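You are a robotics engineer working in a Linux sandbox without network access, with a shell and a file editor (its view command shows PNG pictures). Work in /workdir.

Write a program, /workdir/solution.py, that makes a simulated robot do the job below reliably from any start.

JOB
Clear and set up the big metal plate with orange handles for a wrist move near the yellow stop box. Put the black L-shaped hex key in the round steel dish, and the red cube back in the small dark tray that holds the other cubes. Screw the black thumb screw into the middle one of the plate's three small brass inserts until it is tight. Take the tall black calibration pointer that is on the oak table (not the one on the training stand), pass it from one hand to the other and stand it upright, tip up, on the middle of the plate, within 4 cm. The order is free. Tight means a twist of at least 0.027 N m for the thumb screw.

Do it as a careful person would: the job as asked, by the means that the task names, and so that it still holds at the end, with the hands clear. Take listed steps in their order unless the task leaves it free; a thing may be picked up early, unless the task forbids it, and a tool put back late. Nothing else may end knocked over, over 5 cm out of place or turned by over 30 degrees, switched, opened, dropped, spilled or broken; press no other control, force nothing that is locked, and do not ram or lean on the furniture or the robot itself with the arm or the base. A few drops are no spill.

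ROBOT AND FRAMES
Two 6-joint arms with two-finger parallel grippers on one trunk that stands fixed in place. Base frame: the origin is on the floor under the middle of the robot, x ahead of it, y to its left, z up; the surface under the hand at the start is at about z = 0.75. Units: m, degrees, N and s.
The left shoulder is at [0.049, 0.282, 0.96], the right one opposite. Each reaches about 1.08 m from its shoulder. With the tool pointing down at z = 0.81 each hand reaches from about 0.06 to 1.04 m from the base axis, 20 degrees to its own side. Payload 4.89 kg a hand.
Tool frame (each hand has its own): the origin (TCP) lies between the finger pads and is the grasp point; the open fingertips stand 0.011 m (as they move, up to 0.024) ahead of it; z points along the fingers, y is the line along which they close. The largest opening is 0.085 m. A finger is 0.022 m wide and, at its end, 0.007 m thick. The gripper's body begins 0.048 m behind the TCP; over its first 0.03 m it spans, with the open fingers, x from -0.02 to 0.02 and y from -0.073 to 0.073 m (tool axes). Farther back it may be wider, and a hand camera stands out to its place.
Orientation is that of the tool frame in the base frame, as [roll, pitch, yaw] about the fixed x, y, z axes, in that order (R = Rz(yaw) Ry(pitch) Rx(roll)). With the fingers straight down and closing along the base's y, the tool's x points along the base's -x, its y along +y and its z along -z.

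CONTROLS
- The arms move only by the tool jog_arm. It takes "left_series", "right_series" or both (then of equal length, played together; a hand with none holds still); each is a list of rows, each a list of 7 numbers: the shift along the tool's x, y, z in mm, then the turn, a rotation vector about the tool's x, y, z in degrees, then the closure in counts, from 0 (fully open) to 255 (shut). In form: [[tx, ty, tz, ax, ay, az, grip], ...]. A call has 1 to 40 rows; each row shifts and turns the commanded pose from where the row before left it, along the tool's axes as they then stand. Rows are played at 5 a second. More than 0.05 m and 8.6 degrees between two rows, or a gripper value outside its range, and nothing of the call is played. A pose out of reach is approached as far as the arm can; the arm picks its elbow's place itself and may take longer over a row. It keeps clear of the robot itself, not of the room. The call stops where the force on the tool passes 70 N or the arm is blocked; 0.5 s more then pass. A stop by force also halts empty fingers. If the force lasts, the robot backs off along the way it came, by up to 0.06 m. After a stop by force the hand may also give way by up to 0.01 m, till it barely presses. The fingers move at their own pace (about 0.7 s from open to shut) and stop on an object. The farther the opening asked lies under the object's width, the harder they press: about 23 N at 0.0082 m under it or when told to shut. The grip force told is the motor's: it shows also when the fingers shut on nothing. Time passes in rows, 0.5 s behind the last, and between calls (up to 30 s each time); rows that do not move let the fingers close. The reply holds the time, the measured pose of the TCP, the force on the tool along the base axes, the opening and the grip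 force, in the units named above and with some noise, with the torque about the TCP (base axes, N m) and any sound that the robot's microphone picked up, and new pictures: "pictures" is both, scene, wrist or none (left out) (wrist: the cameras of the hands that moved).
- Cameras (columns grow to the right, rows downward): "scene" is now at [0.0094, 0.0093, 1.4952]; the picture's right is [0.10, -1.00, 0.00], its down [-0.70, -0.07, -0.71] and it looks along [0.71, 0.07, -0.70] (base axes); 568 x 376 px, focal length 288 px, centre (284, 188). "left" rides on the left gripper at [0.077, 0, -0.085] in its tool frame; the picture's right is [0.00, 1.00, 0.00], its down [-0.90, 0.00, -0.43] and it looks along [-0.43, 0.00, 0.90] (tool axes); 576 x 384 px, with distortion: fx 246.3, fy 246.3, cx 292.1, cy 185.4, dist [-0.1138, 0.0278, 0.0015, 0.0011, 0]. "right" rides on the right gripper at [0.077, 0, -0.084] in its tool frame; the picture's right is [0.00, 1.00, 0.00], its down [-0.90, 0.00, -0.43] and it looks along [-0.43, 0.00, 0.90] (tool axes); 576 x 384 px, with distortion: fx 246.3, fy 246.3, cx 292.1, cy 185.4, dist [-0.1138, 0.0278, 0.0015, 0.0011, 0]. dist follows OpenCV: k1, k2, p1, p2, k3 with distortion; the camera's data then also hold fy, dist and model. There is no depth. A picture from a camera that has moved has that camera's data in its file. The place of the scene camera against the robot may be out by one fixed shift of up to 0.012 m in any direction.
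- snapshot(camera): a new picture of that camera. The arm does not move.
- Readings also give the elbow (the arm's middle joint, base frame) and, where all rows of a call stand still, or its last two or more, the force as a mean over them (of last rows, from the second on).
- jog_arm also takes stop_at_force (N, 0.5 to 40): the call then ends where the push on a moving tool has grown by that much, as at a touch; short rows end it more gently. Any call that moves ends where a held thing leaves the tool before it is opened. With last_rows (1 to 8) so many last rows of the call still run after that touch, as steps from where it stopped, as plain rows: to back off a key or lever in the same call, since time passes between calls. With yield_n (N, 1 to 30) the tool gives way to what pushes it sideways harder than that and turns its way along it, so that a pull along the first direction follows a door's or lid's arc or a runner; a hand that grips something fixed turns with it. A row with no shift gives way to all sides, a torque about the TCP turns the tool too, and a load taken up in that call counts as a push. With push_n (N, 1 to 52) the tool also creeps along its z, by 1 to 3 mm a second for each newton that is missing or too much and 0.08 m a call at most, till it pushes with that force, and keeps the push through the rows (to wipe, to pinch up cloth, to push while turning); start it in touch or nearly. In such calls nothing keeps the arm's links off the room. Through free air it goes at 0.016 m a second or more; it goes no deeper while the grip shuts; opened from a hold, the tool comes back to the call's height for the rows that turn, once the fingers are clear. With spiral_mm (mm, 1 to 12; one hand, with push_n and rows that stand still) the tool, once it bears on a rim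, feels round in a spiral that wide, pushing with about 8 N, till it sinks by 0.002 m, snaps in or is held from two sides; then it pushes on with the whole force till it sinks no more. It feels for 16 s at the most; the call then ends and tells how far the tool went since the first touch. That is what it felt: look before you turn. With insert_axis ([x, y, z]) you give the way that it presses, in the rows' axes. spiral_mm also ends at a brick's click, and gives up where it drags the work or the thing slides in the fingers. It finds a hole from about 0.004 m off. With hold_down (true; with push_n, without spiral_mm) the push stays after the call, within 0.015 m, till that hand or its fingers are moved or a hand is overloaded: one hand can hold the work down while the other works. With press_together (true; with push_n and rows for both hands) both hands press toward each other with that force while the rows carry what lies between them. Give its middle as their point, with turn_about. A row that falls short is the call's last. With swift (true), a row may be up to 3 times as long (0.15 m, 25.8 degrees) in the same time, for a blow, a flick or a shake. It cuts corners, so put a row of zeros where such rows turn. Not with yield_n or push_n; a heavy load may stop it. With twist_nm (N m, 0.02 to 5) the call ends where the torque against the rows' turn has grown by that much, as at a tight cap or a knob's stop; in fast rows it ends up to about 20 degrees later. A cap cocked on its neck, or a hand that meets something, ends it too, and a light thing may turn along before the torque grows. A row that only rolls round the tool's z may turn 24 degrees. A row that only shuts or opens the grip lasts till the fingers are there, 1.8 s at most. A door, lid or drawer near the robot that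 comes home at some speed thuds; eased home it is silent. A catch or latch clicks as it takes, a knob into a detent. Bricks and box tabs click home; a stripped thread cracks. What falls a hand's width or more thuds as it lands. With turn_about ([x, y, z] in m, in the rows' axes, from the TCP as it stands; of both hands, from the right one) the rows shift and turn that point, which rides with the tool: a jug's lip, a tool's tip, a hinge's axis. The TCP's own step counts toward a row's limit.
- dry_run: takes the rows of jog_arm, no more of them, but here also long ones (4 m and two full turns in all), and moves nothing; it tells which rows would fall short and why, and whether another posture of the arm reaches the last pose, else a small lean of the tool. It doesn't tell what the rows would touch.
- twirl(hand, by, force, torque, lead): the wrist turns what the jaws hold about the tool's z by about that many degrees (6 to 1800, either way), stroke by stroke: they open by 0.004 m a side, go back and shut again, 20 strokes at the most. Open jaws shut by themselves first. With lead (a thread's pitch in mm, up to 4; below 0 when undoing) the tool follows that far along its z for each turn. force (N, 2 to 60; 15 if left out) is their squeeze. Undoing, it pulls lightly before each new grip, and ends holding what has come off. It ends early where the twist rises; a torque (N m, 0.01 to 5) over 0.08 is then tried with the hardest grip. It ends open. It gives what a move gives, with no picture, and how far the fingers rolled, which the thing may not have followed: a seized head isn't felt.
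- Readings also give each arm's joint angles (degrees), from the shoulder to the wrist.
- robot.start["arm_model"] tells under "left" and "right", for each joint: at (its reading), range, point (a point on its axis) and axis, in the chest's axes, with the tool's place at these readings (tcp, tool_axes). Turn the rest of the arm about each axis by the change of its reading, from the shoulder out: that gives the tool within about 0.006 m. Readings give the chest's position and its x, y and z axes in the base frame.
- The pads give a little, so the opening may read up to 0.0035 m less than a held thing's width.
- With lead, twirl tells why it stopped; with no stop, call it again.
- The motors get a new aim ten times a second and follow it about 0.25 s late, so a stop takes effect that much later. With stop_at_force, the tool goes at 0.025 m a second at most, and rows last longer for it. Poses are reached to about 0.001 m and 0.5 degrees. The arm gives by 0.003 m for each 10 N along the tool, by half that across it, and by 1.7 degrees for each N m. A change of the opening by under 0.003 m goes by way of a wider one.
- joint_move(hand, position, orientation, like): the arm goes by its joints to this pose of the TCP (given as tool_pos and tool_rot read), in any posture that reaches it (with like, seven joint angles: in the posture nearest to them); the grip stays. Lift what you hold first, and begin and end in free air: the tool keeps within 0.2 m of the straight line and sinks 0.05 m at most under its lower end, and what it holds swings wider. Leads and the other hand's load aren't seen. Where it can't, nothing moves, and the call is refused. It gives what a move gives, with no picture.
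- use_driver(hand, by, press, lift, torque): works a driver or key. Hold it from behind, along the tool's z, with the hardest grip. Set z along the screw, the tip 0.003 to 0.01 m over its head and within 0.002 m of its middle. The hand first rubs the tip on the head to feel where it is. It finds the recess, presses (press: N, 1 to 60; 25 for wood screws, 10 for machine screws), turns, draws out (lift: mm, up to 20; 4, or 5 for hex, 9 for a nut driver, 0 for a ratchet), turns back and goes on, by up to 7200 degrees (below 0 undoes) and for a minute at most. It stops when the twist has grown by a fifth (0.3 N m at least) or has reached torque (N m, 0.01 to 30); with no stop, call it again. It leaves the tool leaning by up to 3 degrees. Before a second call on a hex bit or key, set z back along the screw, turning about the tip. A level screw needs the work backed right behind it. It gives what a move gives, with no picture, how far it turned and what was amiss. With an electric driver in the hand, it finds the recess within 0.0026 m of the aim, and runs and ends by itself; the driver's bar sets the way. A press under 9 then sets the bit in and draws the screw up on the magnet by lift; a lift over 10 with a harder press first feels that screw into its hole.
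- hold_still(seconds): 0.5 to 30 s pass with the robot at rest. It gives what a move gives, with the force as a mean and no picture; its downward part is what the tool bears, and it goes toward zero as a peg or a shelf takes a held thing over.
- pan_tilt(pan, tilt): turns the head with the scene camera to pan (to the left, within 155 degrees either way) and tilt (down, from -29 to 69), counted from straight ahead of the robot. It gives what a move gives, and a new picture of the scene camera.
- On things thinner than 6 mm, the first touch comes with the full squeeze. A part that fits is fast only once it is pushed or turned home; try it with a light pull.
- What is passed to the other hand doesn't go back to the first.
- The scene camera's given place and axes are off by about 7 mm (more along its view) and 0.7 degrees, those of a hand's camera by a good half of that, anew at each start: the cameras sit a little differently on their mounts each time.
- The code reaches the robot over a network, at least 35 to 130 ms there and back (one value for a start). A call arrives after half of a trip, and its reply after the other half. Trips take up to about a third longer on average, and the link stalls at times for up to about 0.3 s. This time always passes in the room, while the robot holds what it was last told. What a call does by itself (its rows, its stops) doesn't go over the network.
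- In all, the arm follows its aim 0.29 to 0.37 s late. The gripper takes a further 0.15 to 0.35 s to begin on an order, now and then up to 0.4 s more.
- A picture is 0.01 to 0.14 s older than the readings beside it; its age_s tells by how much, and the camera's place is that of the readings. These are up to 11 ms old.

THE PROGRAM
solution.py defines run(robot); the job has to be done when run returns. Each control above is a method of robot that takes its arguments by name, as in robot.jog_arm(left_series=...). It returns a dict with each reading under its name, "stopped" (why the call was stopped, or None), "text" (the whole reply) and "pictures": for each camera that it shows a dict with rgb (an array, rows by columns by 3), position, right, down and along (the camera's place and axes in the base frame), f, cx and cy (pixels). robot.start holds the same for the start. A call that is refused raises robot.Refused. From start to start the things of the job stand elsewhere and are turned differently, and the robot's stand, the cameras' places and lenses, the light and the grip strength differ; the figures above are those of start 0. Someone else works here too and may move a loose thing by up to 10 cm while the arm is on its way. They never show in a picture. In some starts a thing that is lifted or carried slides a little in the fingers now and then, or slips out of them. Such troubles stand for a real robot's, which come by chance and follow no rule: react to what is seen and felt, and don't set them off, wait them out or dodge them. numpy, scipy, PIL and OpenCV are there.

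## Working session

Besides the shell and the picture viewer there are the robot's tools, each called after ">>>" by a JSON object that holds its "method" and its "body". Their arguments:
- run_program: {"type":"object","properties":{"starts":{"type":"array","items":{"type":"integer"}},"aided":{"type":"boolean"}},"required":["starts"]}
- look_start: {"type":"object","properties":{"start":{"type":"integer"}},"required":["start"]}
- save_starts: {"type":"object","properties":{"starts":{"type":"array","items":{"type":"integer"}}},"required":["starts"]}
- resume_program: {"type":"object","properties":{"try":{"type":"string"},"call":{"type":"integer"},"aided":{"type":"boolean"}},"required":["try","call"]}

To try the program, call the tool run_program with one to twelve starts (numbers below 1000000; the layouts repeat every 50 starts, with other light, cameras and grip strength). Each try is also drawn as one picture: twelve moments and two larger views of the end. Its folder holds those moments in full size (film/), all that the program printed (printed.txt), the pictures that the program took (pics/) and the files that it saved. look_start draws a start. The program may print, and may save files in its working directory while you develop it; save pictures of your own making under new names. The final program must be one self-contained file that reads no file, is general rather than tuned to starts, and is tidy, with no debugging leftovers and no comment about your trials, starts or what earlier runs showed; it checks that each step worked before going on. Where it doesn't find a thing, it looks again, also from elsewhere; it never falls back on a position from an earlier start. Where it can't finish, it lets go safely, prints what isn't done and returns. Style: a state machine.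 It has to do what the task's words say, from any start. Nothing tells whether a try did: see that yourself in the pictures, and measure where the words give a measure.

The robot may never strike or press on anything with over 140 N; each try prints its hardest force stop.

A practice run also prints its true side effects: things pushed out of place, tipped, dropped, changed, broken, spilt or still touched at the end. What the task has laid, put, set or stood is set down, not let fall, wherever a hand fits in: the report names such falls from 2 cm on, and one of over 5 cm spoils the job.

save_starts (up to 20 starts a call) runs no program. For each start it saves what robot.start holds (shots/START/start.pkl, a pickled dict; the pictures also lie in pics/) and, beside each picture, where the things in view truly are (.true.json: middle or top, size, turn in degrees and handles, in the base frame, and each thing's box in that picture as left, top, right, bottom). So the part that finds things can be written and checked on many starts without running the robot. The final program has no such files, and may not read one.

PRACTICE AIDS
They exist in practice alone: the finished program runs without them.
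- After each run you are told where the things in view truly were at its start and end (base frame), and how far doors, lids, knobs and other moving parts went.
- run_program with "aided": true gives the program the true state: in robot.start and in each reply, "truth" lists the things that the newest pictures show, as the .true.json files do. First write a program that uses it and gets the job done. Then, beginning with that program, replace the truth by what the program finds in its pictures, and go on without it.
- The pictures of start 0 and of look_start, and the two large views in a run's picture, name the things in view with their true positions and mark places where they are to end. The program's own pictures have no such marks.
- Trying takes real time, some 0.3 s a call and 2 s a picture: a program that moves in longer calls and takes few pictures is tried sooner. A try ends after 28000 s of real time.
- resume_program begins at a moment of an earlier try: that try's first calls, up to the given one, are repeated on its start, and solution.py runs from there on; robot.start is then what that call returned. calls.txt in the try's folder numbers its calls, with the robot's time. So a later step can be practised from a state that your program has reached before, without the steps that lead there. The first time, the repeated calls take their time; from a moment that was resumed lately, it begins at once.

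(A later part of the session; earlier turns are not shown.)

```bash
cd /workdir; cat dev/src/f_hand*
```

```text
# --------------------------------------------------------------------------------------- grips

@dataclass(frozen=True)
class Grip:
    """A way to take hold of a thing; lengths in millimetres."""
    width: float                  # of the thing between the pads
    dip: float                    # of the fingers' lowest corner under the point
    reach: float                  # of leaning fingertips past the point
    point: tuple = (0, 0, 0)      # in the thing's frame
    headings: tuple = tuple(range(0, 360, 20))   # towards which the fingers lean, from the thing's
    leans: tuple = (0,)
    sides: tuple = (1, -1)        # the camera is under the hand (1) or on top of it (-1)
    spare: float = 18             # extra opening on the way in
    release: float = 18           # extra opening on the way out
    slide: float = 8              # how far the thing can slide down and still be held
    tip: float = 0                # by how much the hand tips back before it sets the thing down
    becomes: str = "upright"      # the stance that the thing then has
    on_ground: bool = False       # the fingertips feel for the ground before they close
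    aside: float = 0              # how far the pads stay short of the point
    leeway: float = 4.5           # by how much the width may be out
    interim: bool = False         # the thing has to be set down and taken anew
    cost: float = 0

    def manners(self):
        return [(turn, lean, side) for turn, lean in itertools.product(self.headings, self.leans)
                for side in (self.sides if lean else [1])]

    def pose(self, thing, turn, lean, side):
        """The tool pose that takes a thing in one of these manners."""
        yaw = heading(thing.pose[:, 1]) - 90 + turn
        lean -= np.degrees(np.arcsin(compass(yaw) @ thing.pose[:3, :3] @ thing.top))
        sine = np.sin(np.radians(lean))
        tips = (self.reach * sine - self.aside) * compass(yaw) + (11 * abs(sine) - self.dip) * UP
        return aimed(carry(thing.pose, np.divide(self.point, 1000)) + tips / 1000,
                     yaw + 90 * (1 - side), side * lean, finger_reach(self.width / 1000) * UP)


def makeshift(grip, **changes):
    """A grip that is only good for moving a thing to where it is easier to take."""
    return replace(grip, **{"cost": 1, "interim": True, "tip": 0, **changes})


def rough(width, dip, **changes):
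    """A last resort in a tight corner: the fingers pinch the thing whichever way they fit in."""
    return makeshift(Grip(width, dip, reach=0, headings=tuple(range(0, 360, 10)), spare=22, aside=5,
                          leeway=12), cost=2, **changes)


KEY_GRIP = Grip(5.5, dip=2.5, reach=19, headings=(0, 180), leans=(0, 12, 25), spare=16, release=14,
                slide=16, on_ground=True)
KEY_GRIPS = [KEY_GRIP, replace(KEY_GRIP, point=(-35, 0, 0), cost=0.1),
             makeshift(KEY_GRIP, point=(-50, 0, 0)), makeshift(KEY_GRIP, point=(16, 0, 0)),
             makeshift(KEY_GRIP, point=(36, 22, 0), headings=(90, 270), leans=(0, 12, 25, 35))]
CUBE_GRIP = Grip(30, dip=-2.5, reach=11, headings=(0, 90, 180, 270), leans=(0, 12, 24, 36),
                 release=4.5, slide=11.5)
KNOB_GRIP = Grip(23.4, dip=8, reach=11, leans=(0, 15, 30))
FALLEN_KNOB_GRIP = Grip(23.4, dip=10, reach=3.5, headings=(180,), leans=(35, 45, 55), tip=90)
TWIRLING_GRIP = Grip(23.4, dip=10.5, reach=0, headings=tuple(range(0, 360, 45)))
HIGH_GRIP = Grip(14.4, dip=25, reach=24, point=(0, 0, 100), leans=(42,), sides=(1,), spare=26,
                 release=26, slide=45)
LOW_GRIP = replace(HIGH_GRIP, dip=23, point=(0, 0, 40), leans=(55,), sides=(-1,),
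                   headings=tuple(range(0, 360, 10)))
TOP_GRIP = replace(HIGH_GRIP, dip=18, leans=(0,), cost=1)
LYING_GRIP = replace(HIGH_GRIP, dip=16, reach=12, point=(0, 0, 48), headings=(180,), leans=(45,),
                     sides=(1, -1), tip=100.5)
GRIPS = {
    ("hex key", "upright"): KEY_GRIPS,
    ("hex key", "flipped"): [replace(grip, becomes="flipped") for grip in KEY_GRIPS],
    ("red cube", "upright"): [CUBE_GRIP, rough(34, dip=-2.5)],
    ("thumb screw", "upright"): [KNOB_GRIP, rough(24, dip=8)],
    ("thumb screw", "leaning"): [
        replace(FALLEN_KNOB_GRIP, dip=11, reach=8, leans=(30, 40, 50), tip=58.8),
        makeshift(FALLEN_KNOB_GRIP, headings=(0, 180), leans=(0, 20), becomes="leaning"),
        rough(24, dip=6.5, point=(0, 0, -8), becomes="leaning")],
    ("thumb screw", "lying"): [
        FALLEN_KNOB_GRIP,
        makeshift(FALLEN_KNOB_GRIP, dip=9, headings=(0, 180), leans=(0, 20), becomes="lying"),
        rough(24, dip=9, point=(0, 0, -8), becomes="lying")],
    ("thumb screw", "head down"): [
        Grip(23.4, dip=5, reach=5, leans=(45,), tip=90, becomes="lying", interim=True),
        rough(24, dip=5, becomes="head down")],
    ("pointer", "upright"): [LOW_GRIP, replace(HIGH_GRIP, cost=1), TOP_GRIP],
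    ("pointer", "lying"): [
        LYING_GRIP,
        makeshift(LYING_GRIP, dip=13, headings=(0, 180), leans=(0, 20, 35), becomes="lying"),
        makeshift(KEY_GRIP, dip=6, reach=8, point=(-19, 0, 3), headings=(90, 270), leans=(0, 15, 30),
                  on_ground=False, becomes="lying", cost=2)],
}


# --------------------------------------------------------------------------------------- hands

FULL_OPENING = 0.085
CRUISE_HEIGHT = 0.185   # of an empty hand over the table: above everything that stands on it
HOVER = 0.11            # from how far back along the fingers a hand comes in
PARKED = np.array([0.38, 0.52, 1.1, 0, 0])
FILLING = np.array([np.kron(np.kron([1 - z, z], [1 - x, x]), [1 - y, y]) for z, x, y in
                    itertools.product(np.linspace(0, 1, 4), (0, 0.5, 1), np.linspace(0, 1, 4))])


class Link:
    """The robot and its latest readings."""

    def __init__(self, robot):
        self.robot, self.readings = robot, dict(robot.start)

    def call(self, control, **arguments):
        try:
            reply = getattr(self.robot, control)(**arguments)
        except self.robot.Refused as refusal:
            raise Setback(f"{control} was refused: {refusal}") from refusal
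        self.readings.update(reply)
        return reply


class Hand:
    """One arm with its gripper and camera, and what it holds."""

    def __init__(self, link, scene, side):
        self.link, self.scene, self.side = link, scene, side
        self.arm = Arm(link.readings, side)
        self.other = None
        self.mount = inverse(self.tool) @ camera_pose(link.readings["pictures"][side])
        self.berth = PARKED * [1, self.arm.sign, 1, 1, 1]
        self.opening = FULL_OPENING
        self.held = self.grip = self.hold = None   # the thing, how it is held, its pose in the tool
        self.carrying_lean = 0                     # the lean at which it can be set down
        self.way_out = None                        # where a straight move leads back into the open
        self.goal, self.shunned = None, []         # where it last went, and where that led to trouble
        self.resume()

    def reading(self, name):
        return self.link.readings[f"{self.side}_{name}"]

    @property
    def tool(self):
        return frame(self.reading("tool_pos"), *self.reading("tool_rot")[::-1])

    @property
    def held_at(self):
        """Where the TCP is in the frame of the load."""
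        return inverse(self.hold)[:3, 3]

    @property
    def parked(self):
        return norm(self.pose[:3] - self.berth[:3]) < 0.02

    def resume(self):
        """Carries on from where the tool is, after a call that did not run as commanded."""
        self.aim, self.bias = self.tool, np.zeros(3)
        self.pose = self.unwound(tool_pose(self.aim))

    def unwound(self, pose):
        yaw = self.arm.solve(tool_frame([pose]))[1][0]
        return np.array([*pose[:3], yaw + wrap(pose[3] - yaw), pose[4]])

    def room(self, poses, posts, opening=None, floor=None, other=None, empty=False):
        """The least gap or slack at each pose, with the other hand parked or at the pose `other`.

        Fingers and load may touch things up to a `floor`. Without one, the load needs room to slide.
        """
        tools = tool_frame(poses)
        slack, _, balls, radii = self.arm.solve(tools)
        points = carry(tools, np.vstack([FILLING @ part for part in finger_parts(opening or self.opening)]))
        if self.held and not empty:
            load = np.vstack([[*part, part.mean(axis=0)] for part in self.held.solid])
            sag = 0 if floor else self.grip.slide / 1000
            points = np.concatenate([points, carry(tools @ self.hold, load) - sag * UP], axis=1)
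        room = [slack, (gaps(balls, posts) - radii).min(axis=1),
                gaps(points, posts[posts[:, -1] > (floor or 0) + 0.002]).min(axis=1)]
        others, sizes = self.other.bulk(self.other.berth if other is None else other)
        for own, own_radii in ((balls, radii), (points[:, ::5], 0)):
            distances = (cdist(own.reshape(-1, 3), others) - sizes).min(axis=1)
            room.append((distances.reshape(len(tools), -1) - own_radii).min(axis=1))
        for place in self.shunned:
            apart = (norm(tools[:, :3, 3] - place[:3, 3], axis=1)
                     + 0.05 * norm(tools[:, :3, :3] - place[:3, :3], axis=(1, 2)))
            room.append(np.where(apart < 0.015, 0.005, np.inf))
        return np.min(room, axis=0)

    def bulk(self, pose):
        """Middles and radii of balls that take in the arm, the fingers and the load at a pose."""
        tools = tool_frame([pose])
        _, _, balls, radii = self.arm.solve(tools)
        ends = [[0, 0, 0], [0, 0.04, -0.045], [0, -0.04, -0.045]]
        ends += [self.hold[:3, 3]] if self.held else []
        return np.vstack([balls[0], carry(tools[0], ends)]), np.append(radii, [0.04] * len(ends))

    def play(self, poses, rest=1, pictures="none", **options):
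        """Runs the tool through these poses. Gives the last reply."""
        closure = int(round(255 * (1 - self.opening / FULL_OPENING)))
        rows = []
        for self.pose in poses:
            target = tool_frame(shifted(self.pose, self.bias))
            change, self.aim = inverse(self.aim) @ target, target
            turn = Rotation.from_matrix(change[:3, :3]).as_rotvec(degrees=True)
            rows.append([*(1000 * change[:3, 3]).tolist(), *turn.tolist(), closure])
        rows += [[0] * 6 + [closure]] * rest
        for first in range(0, len(rows), 40):
            series = {f"{self.side}_series": rows[first:first + 40]}
            try:
                reply = self.link.call("jog_arm", pictures=pictures, **series, **options)
            except Setback:
                self.resume()
                raise
            if reply["stopped"]:
                break
        missed = inverse(self.aim) @ self.tool
        short = norm(missed[:3, 3]) > 0.015 or np.trace(missed[:3, :3]) < 2.995
        if reply["stopped"] or short or "push_n" in options:
            self.resume()
        self.check_hold()
        if poses and (reply["stopped"] or short) and not options:
            raise Setback(f"the {self.side} hand fell short: {reply['stopped'] or 'out of reach'}")
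        return reply

    def move(self, goal):
        self.play(steps([self.pose, self.near(goal)], 0.03))

    def feel(self, goal, stride=0.002, force=3):
        """Moves gently; tells whether it was stopped by a touch."""
        poses = steps([self.pose, self.near(goal)], stride)
        return bool(self.play(poses, stop_at_force=force)["stopped"])

    def near(self, goal):
        return np.array([*goal[:3], self.pose[3] + wrap(goal[3] - self.pose[3]), goal[4]])

    def settle(self):
        """Takes out the arm's small lasting error."""
        for _ in range(3):
            error = self.pose[:3] - self.tool[:3, 3]
            if norm(error) < 0.0008:
                break
            self.bias = self.bias + error * (1 if norm(error) > 0.002 else 0.6)
            self.play([self.pose])

    def travel(self, goal, opening=None, alone=True):
        """Goes to a pose by the lowest and straightest way that has room."""
        if alone:
            self.other.park()
        self.opening, self.goal = opening or self.opening, goal
        ends = [self.pose, self.unwound(goal)]
        level = min(ends[0][2], ends[1][2]) if self.held else self.scene.table + CRUISE_HEIGHT
        sideways = compass(heading(ends[1] - ends[0]) + 90)
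        options = []
        for rise, pull in itertools.product(np.arange(0, 0.3, 0.03), (0, 0.06, 0.15, 0.3)):
            bends = []
            for end in ends:
                inward = [0.55, 0.15 * self.arm.sign] - end[:2]
                inward *= min(1.0, pull / (norm(inward) + 1e-9))
                bends.append(shifted(end, [*inward, max(0.0, level + rise - end[2])]))
            middles = [(0.02, np.append(bends[0][:3], bends[1][3:])),
                       (0.02, np.append(bends[1][:3], bends[0][3:]))]
            middles += [(0.3 * abs(swerve), shifted(np.mean(bends, axis=0), swerve * sideways))
                        for swerve in ((0, 0.07, -0.07, 0.14, -0.14) if self.held else [0])]
            options += [(rise + pull / 2 + cost, [ends[0], bends[0], middle, bends[1], ends[1]])
                        for cost, middle in middles]
        posts = self.scene.posts([self.held])
        clutter = posts[posts[:, 4:6].max(axis=1) < 0.1]

        def room_of(corners):
            return self.room(steps(corners, 0.03), posts, other=self.other.pose)

        def surcharge(corners):
            """Besides room, a load wants open ground under it, in case it should fall."""
            cost = squeeze(room_of(corners), -np.inf)
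            if self.held:
                under = (tool_frame(steps(corners[1:-1], 0.02, 90)) @ self.hold)[:, :3, 3] * [1, 1, 0]
                cost += (0.05 - gaps(under, clutter)).clip(0, 0.03).sum()
            return cost

        corners = cheapest(options, surcharge)
        self.bias = np.zeros(3)
        poses = steps(corners, 0.03 if self.held else 0.043)
        if room_of(corners).min() > 0:
            self.play(poses, rest=2)
        elif self.play(poses, rest=2, stop_at_force=4)["stopped"]:
            raise Setback(f"the {self.side} hand met something on a tight way")

    def park(self):
        if not self.parked:
            self.withdraw()
            self.travel(self.berth, alone=False)
            self.goal = None

    def withdraw(self):
        """Goes back into the open the way it came."""
        way_out, self.way_out = self.way_out, None
        if way_out is not None:
            self.move(way_out)

    def view(self, of_load=False):
        picture = self.play([], pictures="wrist")["pictures"][self.side]
        covers = [carry(self.tool, part) for part in finger_parts(self.reading("gripper_width")) + [PALM]]
        covers += self.held.parts() if self.held and not of_load else []
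        return View(picture, self.tool @ self.mount, covers)

    def inspect(self):
        """Notes how the load has slid and tilted between the fingers; tells whether that is clear."""
        view, thing = self.view(of_load=True), self.held
        image = view.masked(view.tints[thing.tint])
        fits = [fit([(view, image)], thing, frame(-sag / 1000 * UP) @ thing.pose, FREE, 0.008, 0.3)
                for sag in np.arange(0, self.grip.slide, 5)]
        pose, score = max(fits, key=lambda pair: pair[1])
        if score > thing.sure:
            thing.pose, self.hold = pose, inverse(self.tool) @ pose
        return score > thing.sure

    def open_to(self, opening):
        self.opening = opening
        self.play([])

    def take(self, thing, grip):
        """Closes on a thing, gently at first."""
        self.hold = inverse(self.tool) @ thing.pose
        self.hold[1, 3] -= carry(self.hold, np.divide(grip.point, 1000))[1]
        for opening in (grip.width + 3, grip.width - 1.5, 0):
            self.open_to(opening / 1000)
        if not self.feels(grip):
            self.open_to((grip.width + grip.spare) / 1000)
            raise Setback(f"the {self.side} hand missed the {thing.name}")
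        top = self.hold[:3, :3] @ thing.top
        self.carrying_lean = np.degrees(np.arctan2(-top[0], -top[2])) - grip.tip * np.sign(self.pose[4])
        self.held, self.grip, thing.stance = thing, grip, grip.becomes

    def feels(self, grip):
        excess = 1000 * self.reading("gripper_width") - grip.width
        return -min(grip.leeway, grip.width / 2) < excess < grip.leeway

    def check_hold(self):
        if self.held:
            self.held.pose = self.tool @ self.hold
            if not self.feels(self.grip):
                thing, self.held = self.held, None
                thing.pose = frame(self.scene.ground(thing.position)[0]) @ thing.resting(thing.stance)
                self.open_to((self.grip.width + self.grip.release) / 1000)
                self.link.call("hold_still", seconds=2)
                raise Setback(f"the {thing.name} slipped out of the {self.side} hand")

    def let_go(self, distance=HOVER):
        """Opens, and leaves backwards along the fingers."""
        self.held = None
        self.open_to((self.grip.width + self.grip.release) / 1000)
        self.way_out = backed(self.pose, distance)
        self.play(steps([self.pose, backed(self.pose, 0.03)], 0.01), rest=0)
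        self.withdraw()

    def put_down(self):
        """Lowers the load where it is until it touches, and lets go."""
        if self.reading("force")[2] < 4:
            self.feel(raised(self.pose, self.scene.table - self.pose[2]))
        self.let_go()

    def resting(self, spot, yaw):
        """The tool pose at which the load rests on a spot."""
        pose = np.array([0, 0, 0, yaw, self.carrying_lean])
        placed = tool_frame(pose) @ self.hold
        lowest = carry(placed, np.vstack(self.held.solid))[:, 2].min()
        return shifted(pose, spot - [*carry(placed, self.held.middle)[:2], lowest])
```

```bash
cd /workdir; sed -n 1,300p dev/src/g_job.py
```

```text
# ------------------------------------------------------------------------------------- looking

CLOSE, WIDE = 0.19, 0.28   # distances from which a hand looks at things
INSERT_VIEWS = [(0, 0, 0.14), (-90, 0, 0.14), (-150, -20, 0.16), (-90, 25, 0.16), (0, 30, 0.15),
                (90, 0, 0.14)]   # yaw (of the left hand), lean, distance


class Lookout:
    """Finds things: from afar with the head's camera, and from close by with a hand's."""

    def __init__(self, link, scene, hands):
        self.link, self.scene, self.hands = link, scene, hands
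        self.head_correction = np.eye(4)

    def head_view(self, pan=0, tilt=50):
        for hand in self.hands:
            hand.park()
        picture = self.link.call("pan_tilt", pan=pan, tilt=tilt)["pictures"]["scene"]
        return View(picture, self.head_correction @ camera_pose(picture))

    def hand_view(self, point, distance):
        """Looks at a point from as nearly straight above as a hand can; gives the hand and its view."""
        options = []
        for hand in [hand for hand in self.hands if hand.held] or self.hands:
            outward = heading(point - hand.arm.base)
            for turn, lean in itertools.product(range(-135, 136, 45), (0, 15, 30, 45, -15, -30, -45)):
                offset = [0.045, 0, distance / np.cos(np.radians(lean))]
                pose = hand.unwound(aimed(point, outward + turn, lean, offset))
                cost = 0.004 * abs(lean) + 0.0003 * abs(pose[3] - hand.pose[3]) + 0.1 * hand.parked
                options.append((cost + 0.1 * norm(point - hand.arm.base), (hand, pose)))
        posts = self.scene.posts([hand.held for hand in self.hands])
        best = cheapest(options, lambda option: squeeze(option[0].room([option[1]], posts)))
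        if best is None:
            raise Setback("no room to look")
        hand, pose = best
        hand.travel(pose, None if hand.held else FULL_OPENING)
        return hand, hand.view()

    def side_views(self, hand):
        """Views from the left and the right of where a hand has just looked, if there is room."""
        middle, posts, views = hand.pose, self.scene.posts([hand.held]), []
        for side in (1, -1):
            for distance in (0.1, 0.06):
                pose = shifted(middle, side * distance * hand.tool[:3, 1])
                if hand.room([pose], posts)[0] > 0.005:
                    hand.travel(pose)
                    views.append(hand.view())
                    break
        return views

    def sight_inserts(self, hand):
        """Sightings of the plate's brass rings from several sides."""
        plate, sightings = self.scene.plate, []
        for yaw, lean, distance in INSERT_VIEWS:
            pose = aimed(self.scene.insert, yaw * hand.arm.sign, lean, [0.01, 0, distance])
            if hand.room([pose], self.scene.posts())[0] < 0.005:
                continue
            hand.travel(pose, FULL_OPENING)
            view = hand.view()
            if not sightings:
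                middle = find_insert_row(view, plate.pose)
                if middle is None:
                    continue
                plate.pose = frame(middle - self.scene.insert) @ plate.pose
            for number in (-1, 0, 1):
                pixel = find_ring(view, self.scene.insert + number * INSERT_SPACING * plate.pose[:3, 1])
                if pixel is not None:
                    sightings.append((hand.side, view, number, pixel))
        return sightings

    def calibrate(self):
        """Fixes the plate's pose and the cameras' errors by the row of inserts."""
        plate, rough = self.scene.plate, self.scene.plate.pose
        sightings = [sighting for hand in self.hands for sighting in self.sight_inserts(hand)]
        sides = [hand.side for hand in self.hands]
        if min(sum(sighting[0] == side for sighting in sightings) for side in sides) < 6:
            raise Setback("too few sightings of the inserts")
        corrections, middle, yaw, errors = adjust(sightings, sides, self.scene.insert, heading(rough[:, 0]))
        if np.percentile(errors, 70) > 1.2:
            raise Setback("the sightings of the inserts disagree")
        for hand in self.hands:
            hand.mount = hand.mount @ corrections[hand.side]
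        plate.pose = frame(middle, yaw) @ frame(-INSERT_ROW)
        self.head_correction = plate.pose @ inverse(rough)

    def leads(self, thing):
        """Yields whenever there is a new idea of where a thing is, searching ever more widely."""
        scene = self.scene
        if thing.pose is not None:
            last = scene.ground(thing.position)[0]
            yield
            thing.pose = None
            if scene.spot([self.hand_view(last, WIDE)[1]], thing, last, 0.3) > FAINT:
                yield
        thing.pose = None
        if scene.spot([self.head_view()], thing, scene.plate.position, 0.8) > FAINT:
            yield
        for row, x in enumerate((-0.56, -0.34, -0.12, 0.1)):
            for y in (-0.45, -0.2, 0.05, 0.3)[::(-1) ** row]:
                thing.pose = None
                spot = scene.ground(carry(scene.plate.pose, [x, y, 0]))[0]
                try:
                    _, view = self.hand_view(spot, WIDE - 0.04)
                except Setback:
                    continue
                if scene.spot([view], thing, spot, 0.22) > FAINT:
                    yield

    def locate(self, thing):
        """Finds a thing and confirms it in the middle of a close view, which is returned."""
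        for _ in self.leads(thing):
            for _ in range(2):
                before = thing.position
                hand, view = self.hand_view(np.vstack(thing.parts()).mean(axis=0), CLOSE)
                score = self.scene.spot([view], thing, before, 0.13)
                if score > FAINT and norm((thing.position - before)[:2]) > 0.035:
                    continue
                doubtful = thing.ambiguous or thing.propped or score < CLEAR and thing.loose is not None
                if score > FAINT and doubtful:
                    score = self.scene.spot([view] + self.side_views(hand), thing, thing.position, 0.03)
                if score > thing.sure:
                    return view
                break
        thing.pose = None
        raise Setback(f"the {thing.name} is nowhere to be seen")


# ------------------------------------------------------------------------------- state machine

HANDS_APART = 0.06      # along the pointer, while both hands hold it
HIGHEST_GIVING = 0.054  # a hand that holds it higher up leaves too little for the other
APART = 0.14            # from how far back one hand comes up to the other
LIFT = 0.055            # how high a thing is taken up before it is carried off
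ALL_YAWS = range(0, 360, 20)
TRAY_SLOTS = grid((-0.019, 0.019), (-0.038, 0, 0.038))
THREAD_PITCH = 0.7      # mm
TWIRL_TORQUE, FINAL_TORQUE = 0.06, 0.08   # N m
MOST_TRIES = 20         # picks and setbacks for one thing

State = enum.Enum("State", "SURVEY CALIBRATE MAP CHOOSE FIND PICK HAND_OVER PLACE SEAT TIGHTEN "
                           "SET_ASIDE RECOVER FINISH DONE")


class Job:
    """Each state is the method of its name, which returns the next state."""

    def __init__(self, robot):
        self.link, self.scene = Link(robot), Scene()
        self.hands = left, right = [Hand(self.link, self.scene, side) for side in ("left", "right")]
        left.other, right.other = right, left
        self.lookout = Lookout(self.link, self.scene, self.hands)
        scene = self.scene
        self.homes = {scene.key: scene.dish, scene.cube: scene.tray}
        self.todo = [scene.key, scene.cube, scene.pointer, scene.screw]
        self.to_check = [scene.key, scene.cube, scene.pointer]
        self.tries = dict.fromkeys(scene.things, 0)
        self.thing, self.hand = scene.plate, left
        self.overview = None      # the head's first view
        self.receiver = None      # the hand that the pointer has been passed to
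        self.set_down = set()     # things last left at their goal by a hand
        self.slots = []           # (how taken it looks, place in the tray's frame)
        self.taken_slots = []     # places in the tray where the cube did not go down

    def run(self):
        state = State.SURVEY
        while state is not State.DONE:
            try:
                state = getattr(self, state.name.lower())()
            except Setback as setback:
                print(f"{state.name}: {setback}")
                self.tries[self.thing] += 1
                state = State.RECOVER

    # The states.

    def survey(self):
        """Finds the plate with the head's camera."""
        for pan, tilt in ((0, 50), (0, 38), (20, 45), (-20, 45))[self.tries[self.thing]:]:
            self.overview = self.lookout.head_view(pan, tilt)
            if self.scene.spot([self.overview], self.scene.plate, 0.75 * compass(pan), 0.7) > FAINT:
                return State.CALIBRATE
        return State.FINISH

    def calibrate(self):
        self.lookout.calibrate()
        return State.MAP

    def map(self):
        """Finds all loose things, so that every move can keep clear of them."""
        scene, view = self.scene, self.overview
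        view.stand_at(self.lookout.head_correction @ view.pose)
        for thing in (scene.tray, scene.pointer, scene.dish, scene.cube, scene.screw, scene.key):
            scene.spot([view], thing, scene.plate.position, 0.8)
        for self.thing in (scene.pointer, scene.dish, scene.tray, scene.screw, scene.cube, scene.key):
            try:
                self.lookout.locate(self.thing)
            except Setback as setback:
                print(f"MAP: {setback}")
        return State.CHOOSE

    def choose(self):
        """Takes up the next thing. At the end, what was set down is looked at once more."""
        if self.due() is None:
            self.todo += [thing for thing in self.to_check if thing not in self.todo]
            self.to_check = []
        if self.due() is None:
            return State.FINISH
        self.thing = self.due()
        return State.FIND

    def find(self):
        """Looks where the thing is now, which also checks the step before."""
        thing = self.thing
        self.locate_home()
        self.lookout.locate(thing)
        if not self.at_goal():
            self.set_down.discard(thing)
        elif thing is self.scene.screw:
            return State.TIGHTEN
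        elif thing in self.set_down or self.tries[thing] >= MOST_TRIES - 2:
            self.todo.remove(thing)
            return State.CHOOSE
        return State.PICK if thing is self.due() else State.CHOOSE

    def pick(self):
        self.tries[self.thing] += 1
        grip = self.approach(*self.means())
        hand = self.hand
        hand.take(self.thing, grip)
        hand.way_out = raised(hand.pose, LIFT)
        hand.play(steps([hand.pose, raised(hand.pose, 0.015)], 0.005), rest=0)
        hand.withdraw()
        return self.onward()

    def hand_over(self):
        """The other hand takes the pointer higher up, from the far side, in mid-air."""
        scene, giver, taker, pointer = self.scene, self.hand, self.hand.other, self.thing
        side = np.sign(giver.carrying_lean)
        opening, posts = (HIGH_GRIP.width + HIGH_GRIP.spare) / 1000, scene.posts([pointer])
        spots = scene.ground(grid(np.arange(0.4, 0.85, 0.08), np.arange(-0.24, 0.25, 0.08)))
        options = [(height + 0.3 * norm(spot[:2] - giver.pose[:2]) + 0.0005 * abs(turn),
                    raised(giver.resting(spot, turn - 90 * giver.arm.sign * side), height))
                   for spot in spots for turn in range(-60, 61, 20) for height in (0.07, 0.11, 0.15)]

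        def taking(giving):
            point = carry(tool_frame(giving) @ giver.hold, (giver.held_at[2] + HANDS_APART) * UP)
            return aimed(point, giving[3] + 90 * (1 + side), HIGH_GRIP.leans[0], np.zeros(3))

        def surcharge(giving):
            pose, left_off = taking(giving), backed(giving, APART)
            return (squeeze(giver.room([giving], posts))
                    + squeeze(giver.room([left_off], posts, opening, empty=True))
                    + squeeze(taker.room([pose], posts, opening, other=left_off))
                    + squeeze(taker.room([backed(pose, APART)], posts, opening, other=giving))
                    + 0.3 * (not scene.is_free(scene.ground(pose)[0], pointer)))

        giving = cheapest(options, surcharge)
        if giving is None:
            return State.SET_ASIDE
        giver.travel(giving)
        giver.settle()
        if not giver.inspect() or giver.held_at[2] > HIGHEST_GIVING:
            giver.put_down()
            return State.FIND
        pose = taking(giver.pose)
        taker.travel(backed(pose, APART), opening, alone=False)
        taker.way_out = taker.pose
        taker.move(backed(pose, 0.07))
        taker.settle()
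        if taker.feel(pose, stride=0.005, force=4):
            raise Setback("the second hand met something")
        taker.take(pointer, HIGH_GRIP)
        taker.way_out, self.hand = None, taker
        giver.let_go(APART)
        taker.check_hold()
        self.receiver = taker
        giver.park()
        return State.PLACE

    def place(self):
        """Sets the key, the cube or the pointer down at its goal."""
        scene, hand, thing = self.scene, self.hand, self.thing
        if thing is scene.cube:
            square = heading(scene.tray.pose[:, 0]) + hand.pose[3] - heading(thing.pose[:, 0])
            options = []
            for (cost, slot), turn in itertools.product(self.slots, range(0, 360, 90)):
                closing = np.abs(compass(square + turn + 90) @ scene.tray.pose[:3, :2])
                outward = np.sign(slot) * (0.003 * closing - 0.0015)   # leaves room for the inner finger
                spot = carry(scene.tray.pose, [*(slot + outward), TRAY_FLOOR])
                cost += 3 * sum(norm(spot - taken) < 0.02 for taken in self.taken_slots)
                options.append((cost, hand.resting(spot, square + turn)))
        else:
            goal = scene.dish if thing is scene.key else scene.plate
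            options = [(0, hand.resting(scene.ground(goal.position)[0], yaw)) for yaw in ALL_YAWS]
        pose = self.plan_landing(options)
        if pose is None:
            return State.SET_ASIDE
        if self.lower(pose, self.homes.get(thing)) * 1000 > hand.grip.slide:
            self.set_down.discard(thing)
            self.taken_slots.append(scene.ground(thing.position)[0])
```

```bash
cd /workdir; sed -n 301,600p dev/src/g_job.py; cat dev/harness.py
```

```text
            raise Setback(f"the {thing.name} came down on something")
        self.set_down.add(thing)
        hand.let_go()
        return State.FIND

    def seat(self):
        """Stands the screw in the mouth of the middle insert."""
        hand = self.hand
        pose = self.plan_landing([(0, hand.resting(self.scene.insert, yaw)) for yaw in ALL_YAWS])
        if pose is None:
            return State.SET_ASIDE
        for spiral in (4, 9):
            if self.lower(pose, stride=0.001) * 1000 > hand.grip.slide + 3:
                raise Setback("something lies on the insert")
            hand.play([], rest=3, push_n=5, spiral_mm=spiral, insert_axis=(-hand.tool[2, :3]).tolist())
            if self.tip_is_caught():
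                hand.let_go()
                return State.TIGHTEN
            hand.withdraw()
        return State.SET_ASIDE

    def tighten(self):
        """Turns the screw till it is tight, and feels that its knob is all the way down."""
        scene, screw = self.scene, self.thing
        screw.stance, screw.pose = "upright", frame(scene.insert) @ screw.resting("upright")
        self.approach(self.hands, [TWIRLING_GRIP], fixed=True)
        hand = self.hand
        ready = hand.pose
        for number in range(9):
            stopped = self.link.call("twirl", hand=hand.side, by=1500, lead=THREAD_PITCH, torque=TWIRL_TORQUE)["stopped"]
            hand.resume()
            hand.open_to(0.04)
            ready[2] = max(hand.pose[2], ready[2] - 0.003, scene.insert[2] + 0.029)
            hand.play(steps([hand.pose, ready], 0.03), rest=2)
            hand.settle()
            if number == 0 and self.comes_loose():
                return State.SEAT
            if stopped and self.resists_turning() and self.knob_height(ready) < SCREWED_IN_HEIGHT + 0.0025:
                self.todo.remove(screw)
                hand.withdraw()
                return State.CHOOSE
        raise Setback("the screw does not get tight")

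    def set_aside(self):
        """Sets the thing down on a free spot, to be taken again in another way or left there."""
        hand = self.hand
        spots = carry(self.scene.plate.pose, np.pad(grid(np.arange(-0.55, 0.1, 0.07), np.arange(-0.3, 0.35, 0.07)), ((0, 0), (0, 1))))
        spots = [spot for spot in self.scene.ground(spots) if self.scene.is_free(spot, self.thing)]
        options = [(0.2 * norm(spot[:2] - hand.pose[:2]) + 0.5 * norm(spot[:2] - [0.6, 0]), hand.resting(spot, yaw))
                   for spot in spots for yaw in range(0, 360, 45)]
        hands, grips = self.means()

        def awkwardness(pose):
            landed = copy.copy(self.thing)
            landed.pose = tool_frame(pose) @ hand.hold
            return 2 * (self.plan_grip(hands, [grip for grip in grips if grip.cost < 1], landed) is None)

        pose = self.plan_landing(options, awkwardness)
        if pose is None:
            raise Setback(f"no room to set the {self.thing.name} down")
        self.lower(pose)
        hand.let_go()
        return State.FIND

    def recover(self):
        """Gets the hands into the open, and goes on with what they hold or starts the step anew."""
        for hand in sorted(self.hands, key=lambda hand: hand is self.hand):
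            hand.shunned += [] if hand.goal is None else [tool_frame(hand.goal)]
            hand.withdraw()
        if self.thing is self.scene.plate:
            return State.SURVEY if self.tries[self.thing] < 4 else State.FINISH
        if not self.hand.held:
            lost = self.thing.pose is None or self.tries[self.thing] > MOST_TRIES
            return State.CHOOSE if lost else State.FIND
        if self.tries[self.thing] > MOST_TRIES + 3:
            return State.FINISH
        if self.tries[self.thing] > MOST_TRIES:
            return State.SET_ASIDE
        self.locate_home()
        return self.onward()

    def finish(self):
        """Leaves the hands empty and clear, and tells what is not done."""
        for hand in sorted(self.hands, key=lambda hand: not hand.held):
            try:
                if hand.held:
                    hand.put_down()
                hand.park()
            except Setback as setback:
                print(f"FINISH: {setback}")
        print("Not done: " + ", ".join(thing.name for thing in self.todo) if self.todo else "All done.")
        return State.DONE

    # Steps that the states share.

    def due(self):
        """The thing to work on; one that keeps failing waits till the others are done."""
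        hopeful = [thing for thing in self.todo if self.tries[thing] < MOST_TRIES]
        return min(hopeful, key=lambda thing: self.tries[thing] // 7, default=None)

    def means(self):
        """The hands and the grips that may take the thing."""
        grips = GRIPS[self.thing.name, self.thing.stance]
        if self.thing is self.scene.pointer and self.receiver:
            return [self.receiver], [HIGH_GRIP, TOP_GRIP] if self.thing.stance == "upright" else grips
        return self.hands, grips

    def onward(self):
        """The state that follows for the thing in the hand."""
        if self.hand.grip.interim:
            return State.SET_ASIDE
        if self.thing is self.scene.screw:
            return State.SEAT
        if self.thing is self.scene.pointer and not self.receiver:
            return State.HAND_OVER if self.hand.held_at[2] < HIGHEST_GIVING else State.SET_ASIDE
        return State.PLACE

    def at_goal(self):
        scene, thing = self.scene, self.thing
        if thing is scene.key:
            return scene.within(scene.dish, np.vstack(thing.parts()), DISH_RADIUS - 0.004).all()
        if thing.propped:
            return False
        if thing is scene.cube:
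            return scene.within(scene.tray, thing.position, TRAY_INNER_HALF - 0.011)[0]
        if thing is scene.pointer:
            return self.receiver and thing.stance == "upright" and scene.within(scene.plate, thing.position, 0.03)[0]
        return thing.stance == "upright" and norm((thing.position - scene.insert)[:2]) < 0.004

    def locate_home(self):
        """Finds the dish or tray that the thing goes into, and sees which slots look free."""
        home = self.homes.get(self.thing)
        if home:
            view = self.lookout.locate(home)
            if home is self.scene.tray:
                tops = carry(home.pose, np.pad(TRAY_SLOTS, ((0, 0), (0, 1)), constant_values=TRAY_FLOOR + CUBE_SIDE))
                self.slots = [(2 * colourfulness(view, top) + 0.5 * (slot[1] == 0), slot) for top, slot in zip(tops, TRAY_SLOTS)]

    def plan_grip(self, hands, grips, thing):
        """The best (hand, grip, manner) for taking a thing as it lies, or None."""
        posts, floor = self.scene.posts([self.thing]), self.scene.ground(thing.position)[0, 2]
        places = np.array([thing.position, self.homes.get(self.thing, thing).position])
        options = []
        for hand, grip in itertools.product(hands, grips):
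            reaches = (places - hand.arm.base)[:, :2]
            cost = grip.cost + 0.05 * hand.parked + norm(reaches, axis=1).max() ** 3
            for manner in grip.manners():
                *_, yaw, lean = grip.pose(thing, *manner)
                options.append((cost + 0.003 * (abs(lean) - min(grip.leans))
                                + 0.0005 * abs(wrap(yaw - heading(reaches[0]))), (hand, grip, manner)))

        def surcharge(option):
            hand, grip, manner = option
            pose, opening = grip.pose(thing, *manner), (grip.width + grip.spare) / 1000
            poses = [backed(pose, distance) for distance in (0, 0.025, 0.06, HOVER)]
            return squeeze(hand.room(poses + [raised(pose, LIFT)], posts, opening, floor, empty=True))

        return cheapest(options, surcharge)

    def approach(self, hands, grips, fixed=False):
        """Brings the best placed hand's fingers round the thing, watching that it stays put."""
        thing, planned = self.thing, self.thing.pose
        plan = self.plan_grip(hands, grips, thing)
        if plan is None:
            raise Setback(f"no room to take the {thing.name}")
        hand, grip, manner = plan
        self.hand = hand

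        def watched():
            if not self.scene.track(hand.view(), thing):
                raise Setback(f"the {thing.name} is no longer where it was")
            if fixed:
                thing.pose = planned
            return grip.pose(thing, *manner)

        hand.travel(backed(grip.pose(thing, *manner), HOVER), (grip.width + grip.spare) / 1000)
        hand.way_out = hand.pose
        hand.move(backed(watched(), 0.045))
        hand.settle()
        if hand.feel(backed(watched(), 0.005 * grip.on_ground), stride=0.004):
            raise Setback(f"the fingers met something on the way to the {thing.name}")
        pose = watched()
        if grip.on_ground:
            hand.feel(raised(pose, -0.008))
            hand.move(raised(hand.pose, -0.001))
        else:
            hand.move(np.append(pose[:2], hand.pose[2:]))
            hand.settle()
        return grip

    def plan_landing(self, options, awkwardness=None):
        """The best of some (cost, tool pose) pairs for setting the load down, or None."""
        scene, hand = self.scene, self.hand
        posts = scene.posts([self.thing, scene.tray] if self.thing is scene.cube else [self.thing])
        opening = (hand.grip.width + hand.grip.release) / 1000

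        def surcharge(pose):
            floor = scene.ground(carry(tool_frame(pose) @ hand.hold, self.thing.middle))[0, 2]
            poses = [pose, raised(pose, 0.025), raised(pose, LIFT), backed(pose, 0.05), backed(pose, HOVER)]
            cost = squeeze(hand.room(poses, posts, opening, floor))
            return cost + awkwardness(pose) if awkwardness and cost < np.inf else cost

        options = [(cost + 0.0006 * abs(hand.unwound(pose)[3] - hand.pose[3]), pose) for cost, pose in options]
        return cheapest(options, surcharge)

    def lower(self, pose, home=None, stride=0.002):
        """Carries the load over a pose and lowers it till it touches; gives how far above that is."""
        hand = self.hand
        hand.travel(raised(pose, LIFT))
        hand.way_out = hand.pose
        for height in (0.018, -0.008):
            if home:
                before = home.pose
                if not self.scene.track(hand.view(), home):
                    raise Setback(f"the {home.name} is no longer where it was")
                pose = tool_pose(home.pose @ inverse(before) @ tool_frame(pose))
                hand.move(np.array([*pose[:2], hand.pose[2], *pose[3:]]))
            hand.settle()
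            if home and height < 0:
                self.set_down.add(self.thing)
            if hand.feel(raised(pose, height), stride if height < 0 else 0.003):
                return hand.pose[2] - pose[2]
        raise Setback(f"the {self.thing.name} found no ground")

    def tip_is_caught(self):
        """Whether the screw's tip is in a hole, so that it does not follow a push to any side."""
        hand = self.hand
        seated, places = raised(hand.pose, -0.001), []
        for turn in (0, 180, 90, 270):
            hand.play([shifted(seated, 0.0015 * compass(turn))], rest=3)
            places.append(hand.tool[:2, 3])
        hand.move(raised(seated, 0.0007))
        return np.ptp(places, axis=0).max() < 0.0012

    def comes_loose(self):
        """Pulls lightly at the screw. If its thread has not caught, the hand is left holding it."""
        hand, start = self.hand, self.hand.pose
        hand.take(self.thing, TWIRLING_GRIP)
        if not hand.feel(raised(start, 0.006), stride=0.001, force=4):
            hand.withdraw()
            return True
        hand.held = None
        hand.open_to(0.04)
        hand.move(start)
        hand.settle()
        return False

    def resists_turning(self):
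        """Gives the screw a last firm turn; tells whether the twist rose to the final torque."""
        hand, start = self.hand, self.hand.pose
        hand.open_to(0)
        turned = start - [0, 0, 0, 40, 0]
        stopped = hand.play(steps([start, turned], 0.03, turn=1.2), twist_nm=FINAL_TORQUE)["stopped"]
        hand.open_to(0.04)
        hand.move(start)
        return bool(stopped)

    def knob_height(self, ready):
        """Touches the top of the knob with shut fingers, and comes back."""
        hand = self.hand
        above = np.array([*ready[:2], self.scene.insert[2] + 0.036 + finger_reach(0), *ready[3:]])
        hand.move(above)
        hand.open_to(0)
        hand.feel(raised(above, -0.02), stride=0.001)
        height = hand.tool[2, 3] - finger_reach(0) - self.scene.insert[2]
        hand.move(above)
        hand.open_to(0.04)
        hand.move(ready)
        return height


def run(robot):
    Job(robot).run()
# ---- development harness
import pickle, time, traceback
OPTIONS = {}
NAMES={'plate':'fixture plate','dish':'steel parts dish','tray':'cube tray','hex key':'hex key','red cube':'red practice cube','thumb screw':'thumb screw','pointer':'calibration pointer'}
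np.set_printoptions(precision=4,suppress=True,linewidth=200)
def run(robot):
    out=open('log.txt','w'); PICS=[]; G={'truth':[], 'state':'', 'job':None, 'dropped':{}}
    def log(*a):
        J=G['job']; t=J.link.readings.get('t',0) if J else 0
        print(f'{t:7.1f}',*a,file=out,flush=True)
    def true(thing):
        for t in G['truth']:
            if t['name']==NAMES[thing.name] and 'centre' in t: return np.array(t['centre'])
    def err(thing):
        c=true(thing)
        if c is None or thing.pose is None: return f'true {c}'
        pts=np.vstack(thing.solid) if thing.name not in('plate','dish') else np.zeros((1,3))
        if thing.name=='tray': pts=thing.solid[0]
        e=carry(thing.pose,(pts.min(0)+pts.max(0))/2)
        return f'at {e} yaw {heading(thing.pose[:,1])-90:.0f} {thing.stance}{" PROPPED"*thing.propped} err {((e-c)*1000).round(1)}'
    call=Link.call
    def logged_call(self,control,**a):
        r=call(self,control,**a)
        if r.get('pictures'):
            G['truth']=r.get('truth') or []
            for cam,c in r['pictures'].items():
                PICS.append((G['state'],cam,c,{k:v for k,v in r.items() if k!='pictures'}))
        side=a.get('hand') or ('left' if 'left_series' in a else 'right')
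        rows=len(a.get(side+'_series',[])); opts={k:v for k,v in a.items() if 'series' not in k and k not in('pictures','insert_axis')}
        T=frame(r[side+'_tool_pos'],*r[side+'_tool_rot'][::-1])
        log('   ',control,side[0],rows,opts or '',tool_pose(T),'w',r[side+'_gripper_width'],'F',r[side+'_force'],('STOP '+str(r['stopped'])) if r.get('stopped') else '',f'pic#{len(PICS)-1}' if r.get('pictures') else '', ('SOUND '+str(r['sound'])) if r.get('sound') else '')
        if control=='twirl' or 'spiral_mm' in a or 'twist_nm' in a: log('      TEXT',[l for l in r['text'].split('\n') if not l.startswith(('left_','right_','chest','head','truth'))])
        return r
    Link.call=logged_call
    def watch(name):
        f=getattr(Scene,name)
        def g(self,view,thing,*a,**k):
            t0=time.process_time(); r=f(self,view,thing,*a,**k); ok=r>FAINT; views=view if name=='spot' else [view]
            log(' ',name+(str(len(views)) if len(views)>1 else ''),thing.name,'OK' if ok else 'NO',f'{r if name=="spot" else SCORE[0]:.2f}',err(thing),f'pic#{len(PICS)-len(views)} cpu {time.process_time()-t0:.1f}')
            for e,view in zip(PICS[-len(views):],views): e[3].setdefault('fits',[]).append((thing.name,ok,None if thing.pose is None else thing.pose.copy(),thing.stance,view.pose.copy(),[np.array(c) for c in view.covers]))
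            SCORE[0]=0
            return r
        setattr(Scene,name,g)
    SCORE=[0]; f0=fit
    def fit2(*a,**k):
        r=f0(*a,**k); SCORE[0]=max(SCORE[0],r[1]); return r
    globals()['fit']=fit2
    watch('spot'); watch('track')
    for st in State:
        n=st.name.lower()
        if hasattr(Job,n):
            def wrapstate(f,n=n):
                def g(self):
                    G['state']=n+' '+self.thing.name; log('STATE',n.upper(),self.thing.name)
                    try: return f(self)
                    except Setback as s: log('SETBACK',n,s); raise
                return g
            setattr(Job,n,wrapstate(getattr(Job,n)))
    def trace(cls,n):
        f=getattr(cls,n)
        def g(self,*a,**k):
            r=f(self,*a,**k); log(' ',n,'->',r); return r
        setattr(cls,n,g)
    for n in ('lower','comes_loose','tip_is_caught','resists_turning','knob_height'):
        if hasattr(Job,n): trace(Job,n)
    insp=Hand.inspect
    def insp2(self):
        SCORE[0]=0; r=insp(self); t=self.held; log('  inspect',t.name,f'{SCORE[0]:.2f}','held_at',self.held_at,'axis',t.pose[:3,2],err(t))
        PICS[-1][3].setdefault('fits',[]).append((t.name,True,t.pose.copy(),t.stance,self.tool@self.mount,[carry(self.tool,p) for p in finger_parts(self.reading('gripper_width'))+[PALM]])); SCORE[0]=0; return r
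    Hand.inspect=insp2
    cal=Lookout.calibrate
    def cal2(self):
        cal(self); log('  calibrated: plate',self.scene.plate.position,heading(self.scene.plate.pose[:,0]),'insert',self.scene.insert,[t.get('top',t.get('centre')) for t in G['truth'] if 'middle threaded' in t['name']])
    Lookout.calibrate=cal2
    lh=Job.locate_home
    def lh2(self):
        lh(self)
        if self.thing is self.scene.cube: log('  slots',[(round(float(c),2),s.tolist()) for c,s in self.slots])
    Job.locate_home=lh2
    travel=Hand.travel; RNG=np.random.default_rng(int(robot.start['pictures']['scene']['rgb'].sum())+OPTIONS.get('seed',0))
    def travel2(self,goal,*a,**k):
        t=self.held
        st=G['state'].split(' ')[0]
        if t and t.name in OPTIONS.get('drop',()) and st in ('place','seat','hand_over') and G['dropped'].get(t.name,0)<OPTIONS.get('times',2) and (st!='hand_over' or RNG.random()<.3):
            G['dropped'][t.name]=G['dropped'].get(t.name,0)+1; S=self.scene; goal=self.near(goal); mid=goal.copy()
            if t is S.key: mid=shifted(goal,RNG.uniform(.04,.095)*compass(RNG.uniform(0,360)))
            elif t is S.cube: mid[:2]=S.tray.position[:2]+RNG.uniform(-1,1,2)*[.045,.06]; mid[2]+=.01
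            elif st=='hand_over': mid=self.pose+RNG.uniform(.3,1)*(goal-self.pose); mid[2]=max(self.pose[2],goal[2])
            else:
                edge=S.plate.position[0]-.249+RNG.uniform(-.04,.03 if t is S.pointer else .02); share=np.clip((edge-self.pose[0])/(goal[0]-self.pose[0]),.1,1)
                mid=self.pose+share*(goal-self.pose); mid[2]=max(self.pose[2],goal[2])
            log('INDUCED DROP',t.name,mid); travel(self,mid,*a,**k)
            self.link.call('jog_arm',pictures='none',**{self.side+'_series':[[0]*6+[90]]*3}); self.link.call('jog_arm',pictures='none',**{self.side+'_series':[[0]*6+[255]]*5}); self.check_hold()
        return travel(self,goal,*a,**k)
    Hand.travel=travel2
    J=G['job']=Job(robot)
    if 'only' in OPTIONS:
        J.todo=[t for t in J.todo if t.name in OPTIONS['only']]; J.to_check=[t for t in J.to_check if t in J.todo]
    if OPTIONS.get('notwirl'):
        def tighten(self): self.todo.remove(self.thing); return State.CHOOSE
        Job.tighten=tighten
    try: J.run()
    except Exception:
        log(traceback.format_exc()); print(traceback.format_exc()[-600:])
    finally:
        log('END cpu',time.process_time())
        for e in PICS: e[2]['rgb']=cv2.imencode('.png',e[2]['rgb'])[1]
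        pickle.dump(PICS,open('log.pkl','wb'))
```

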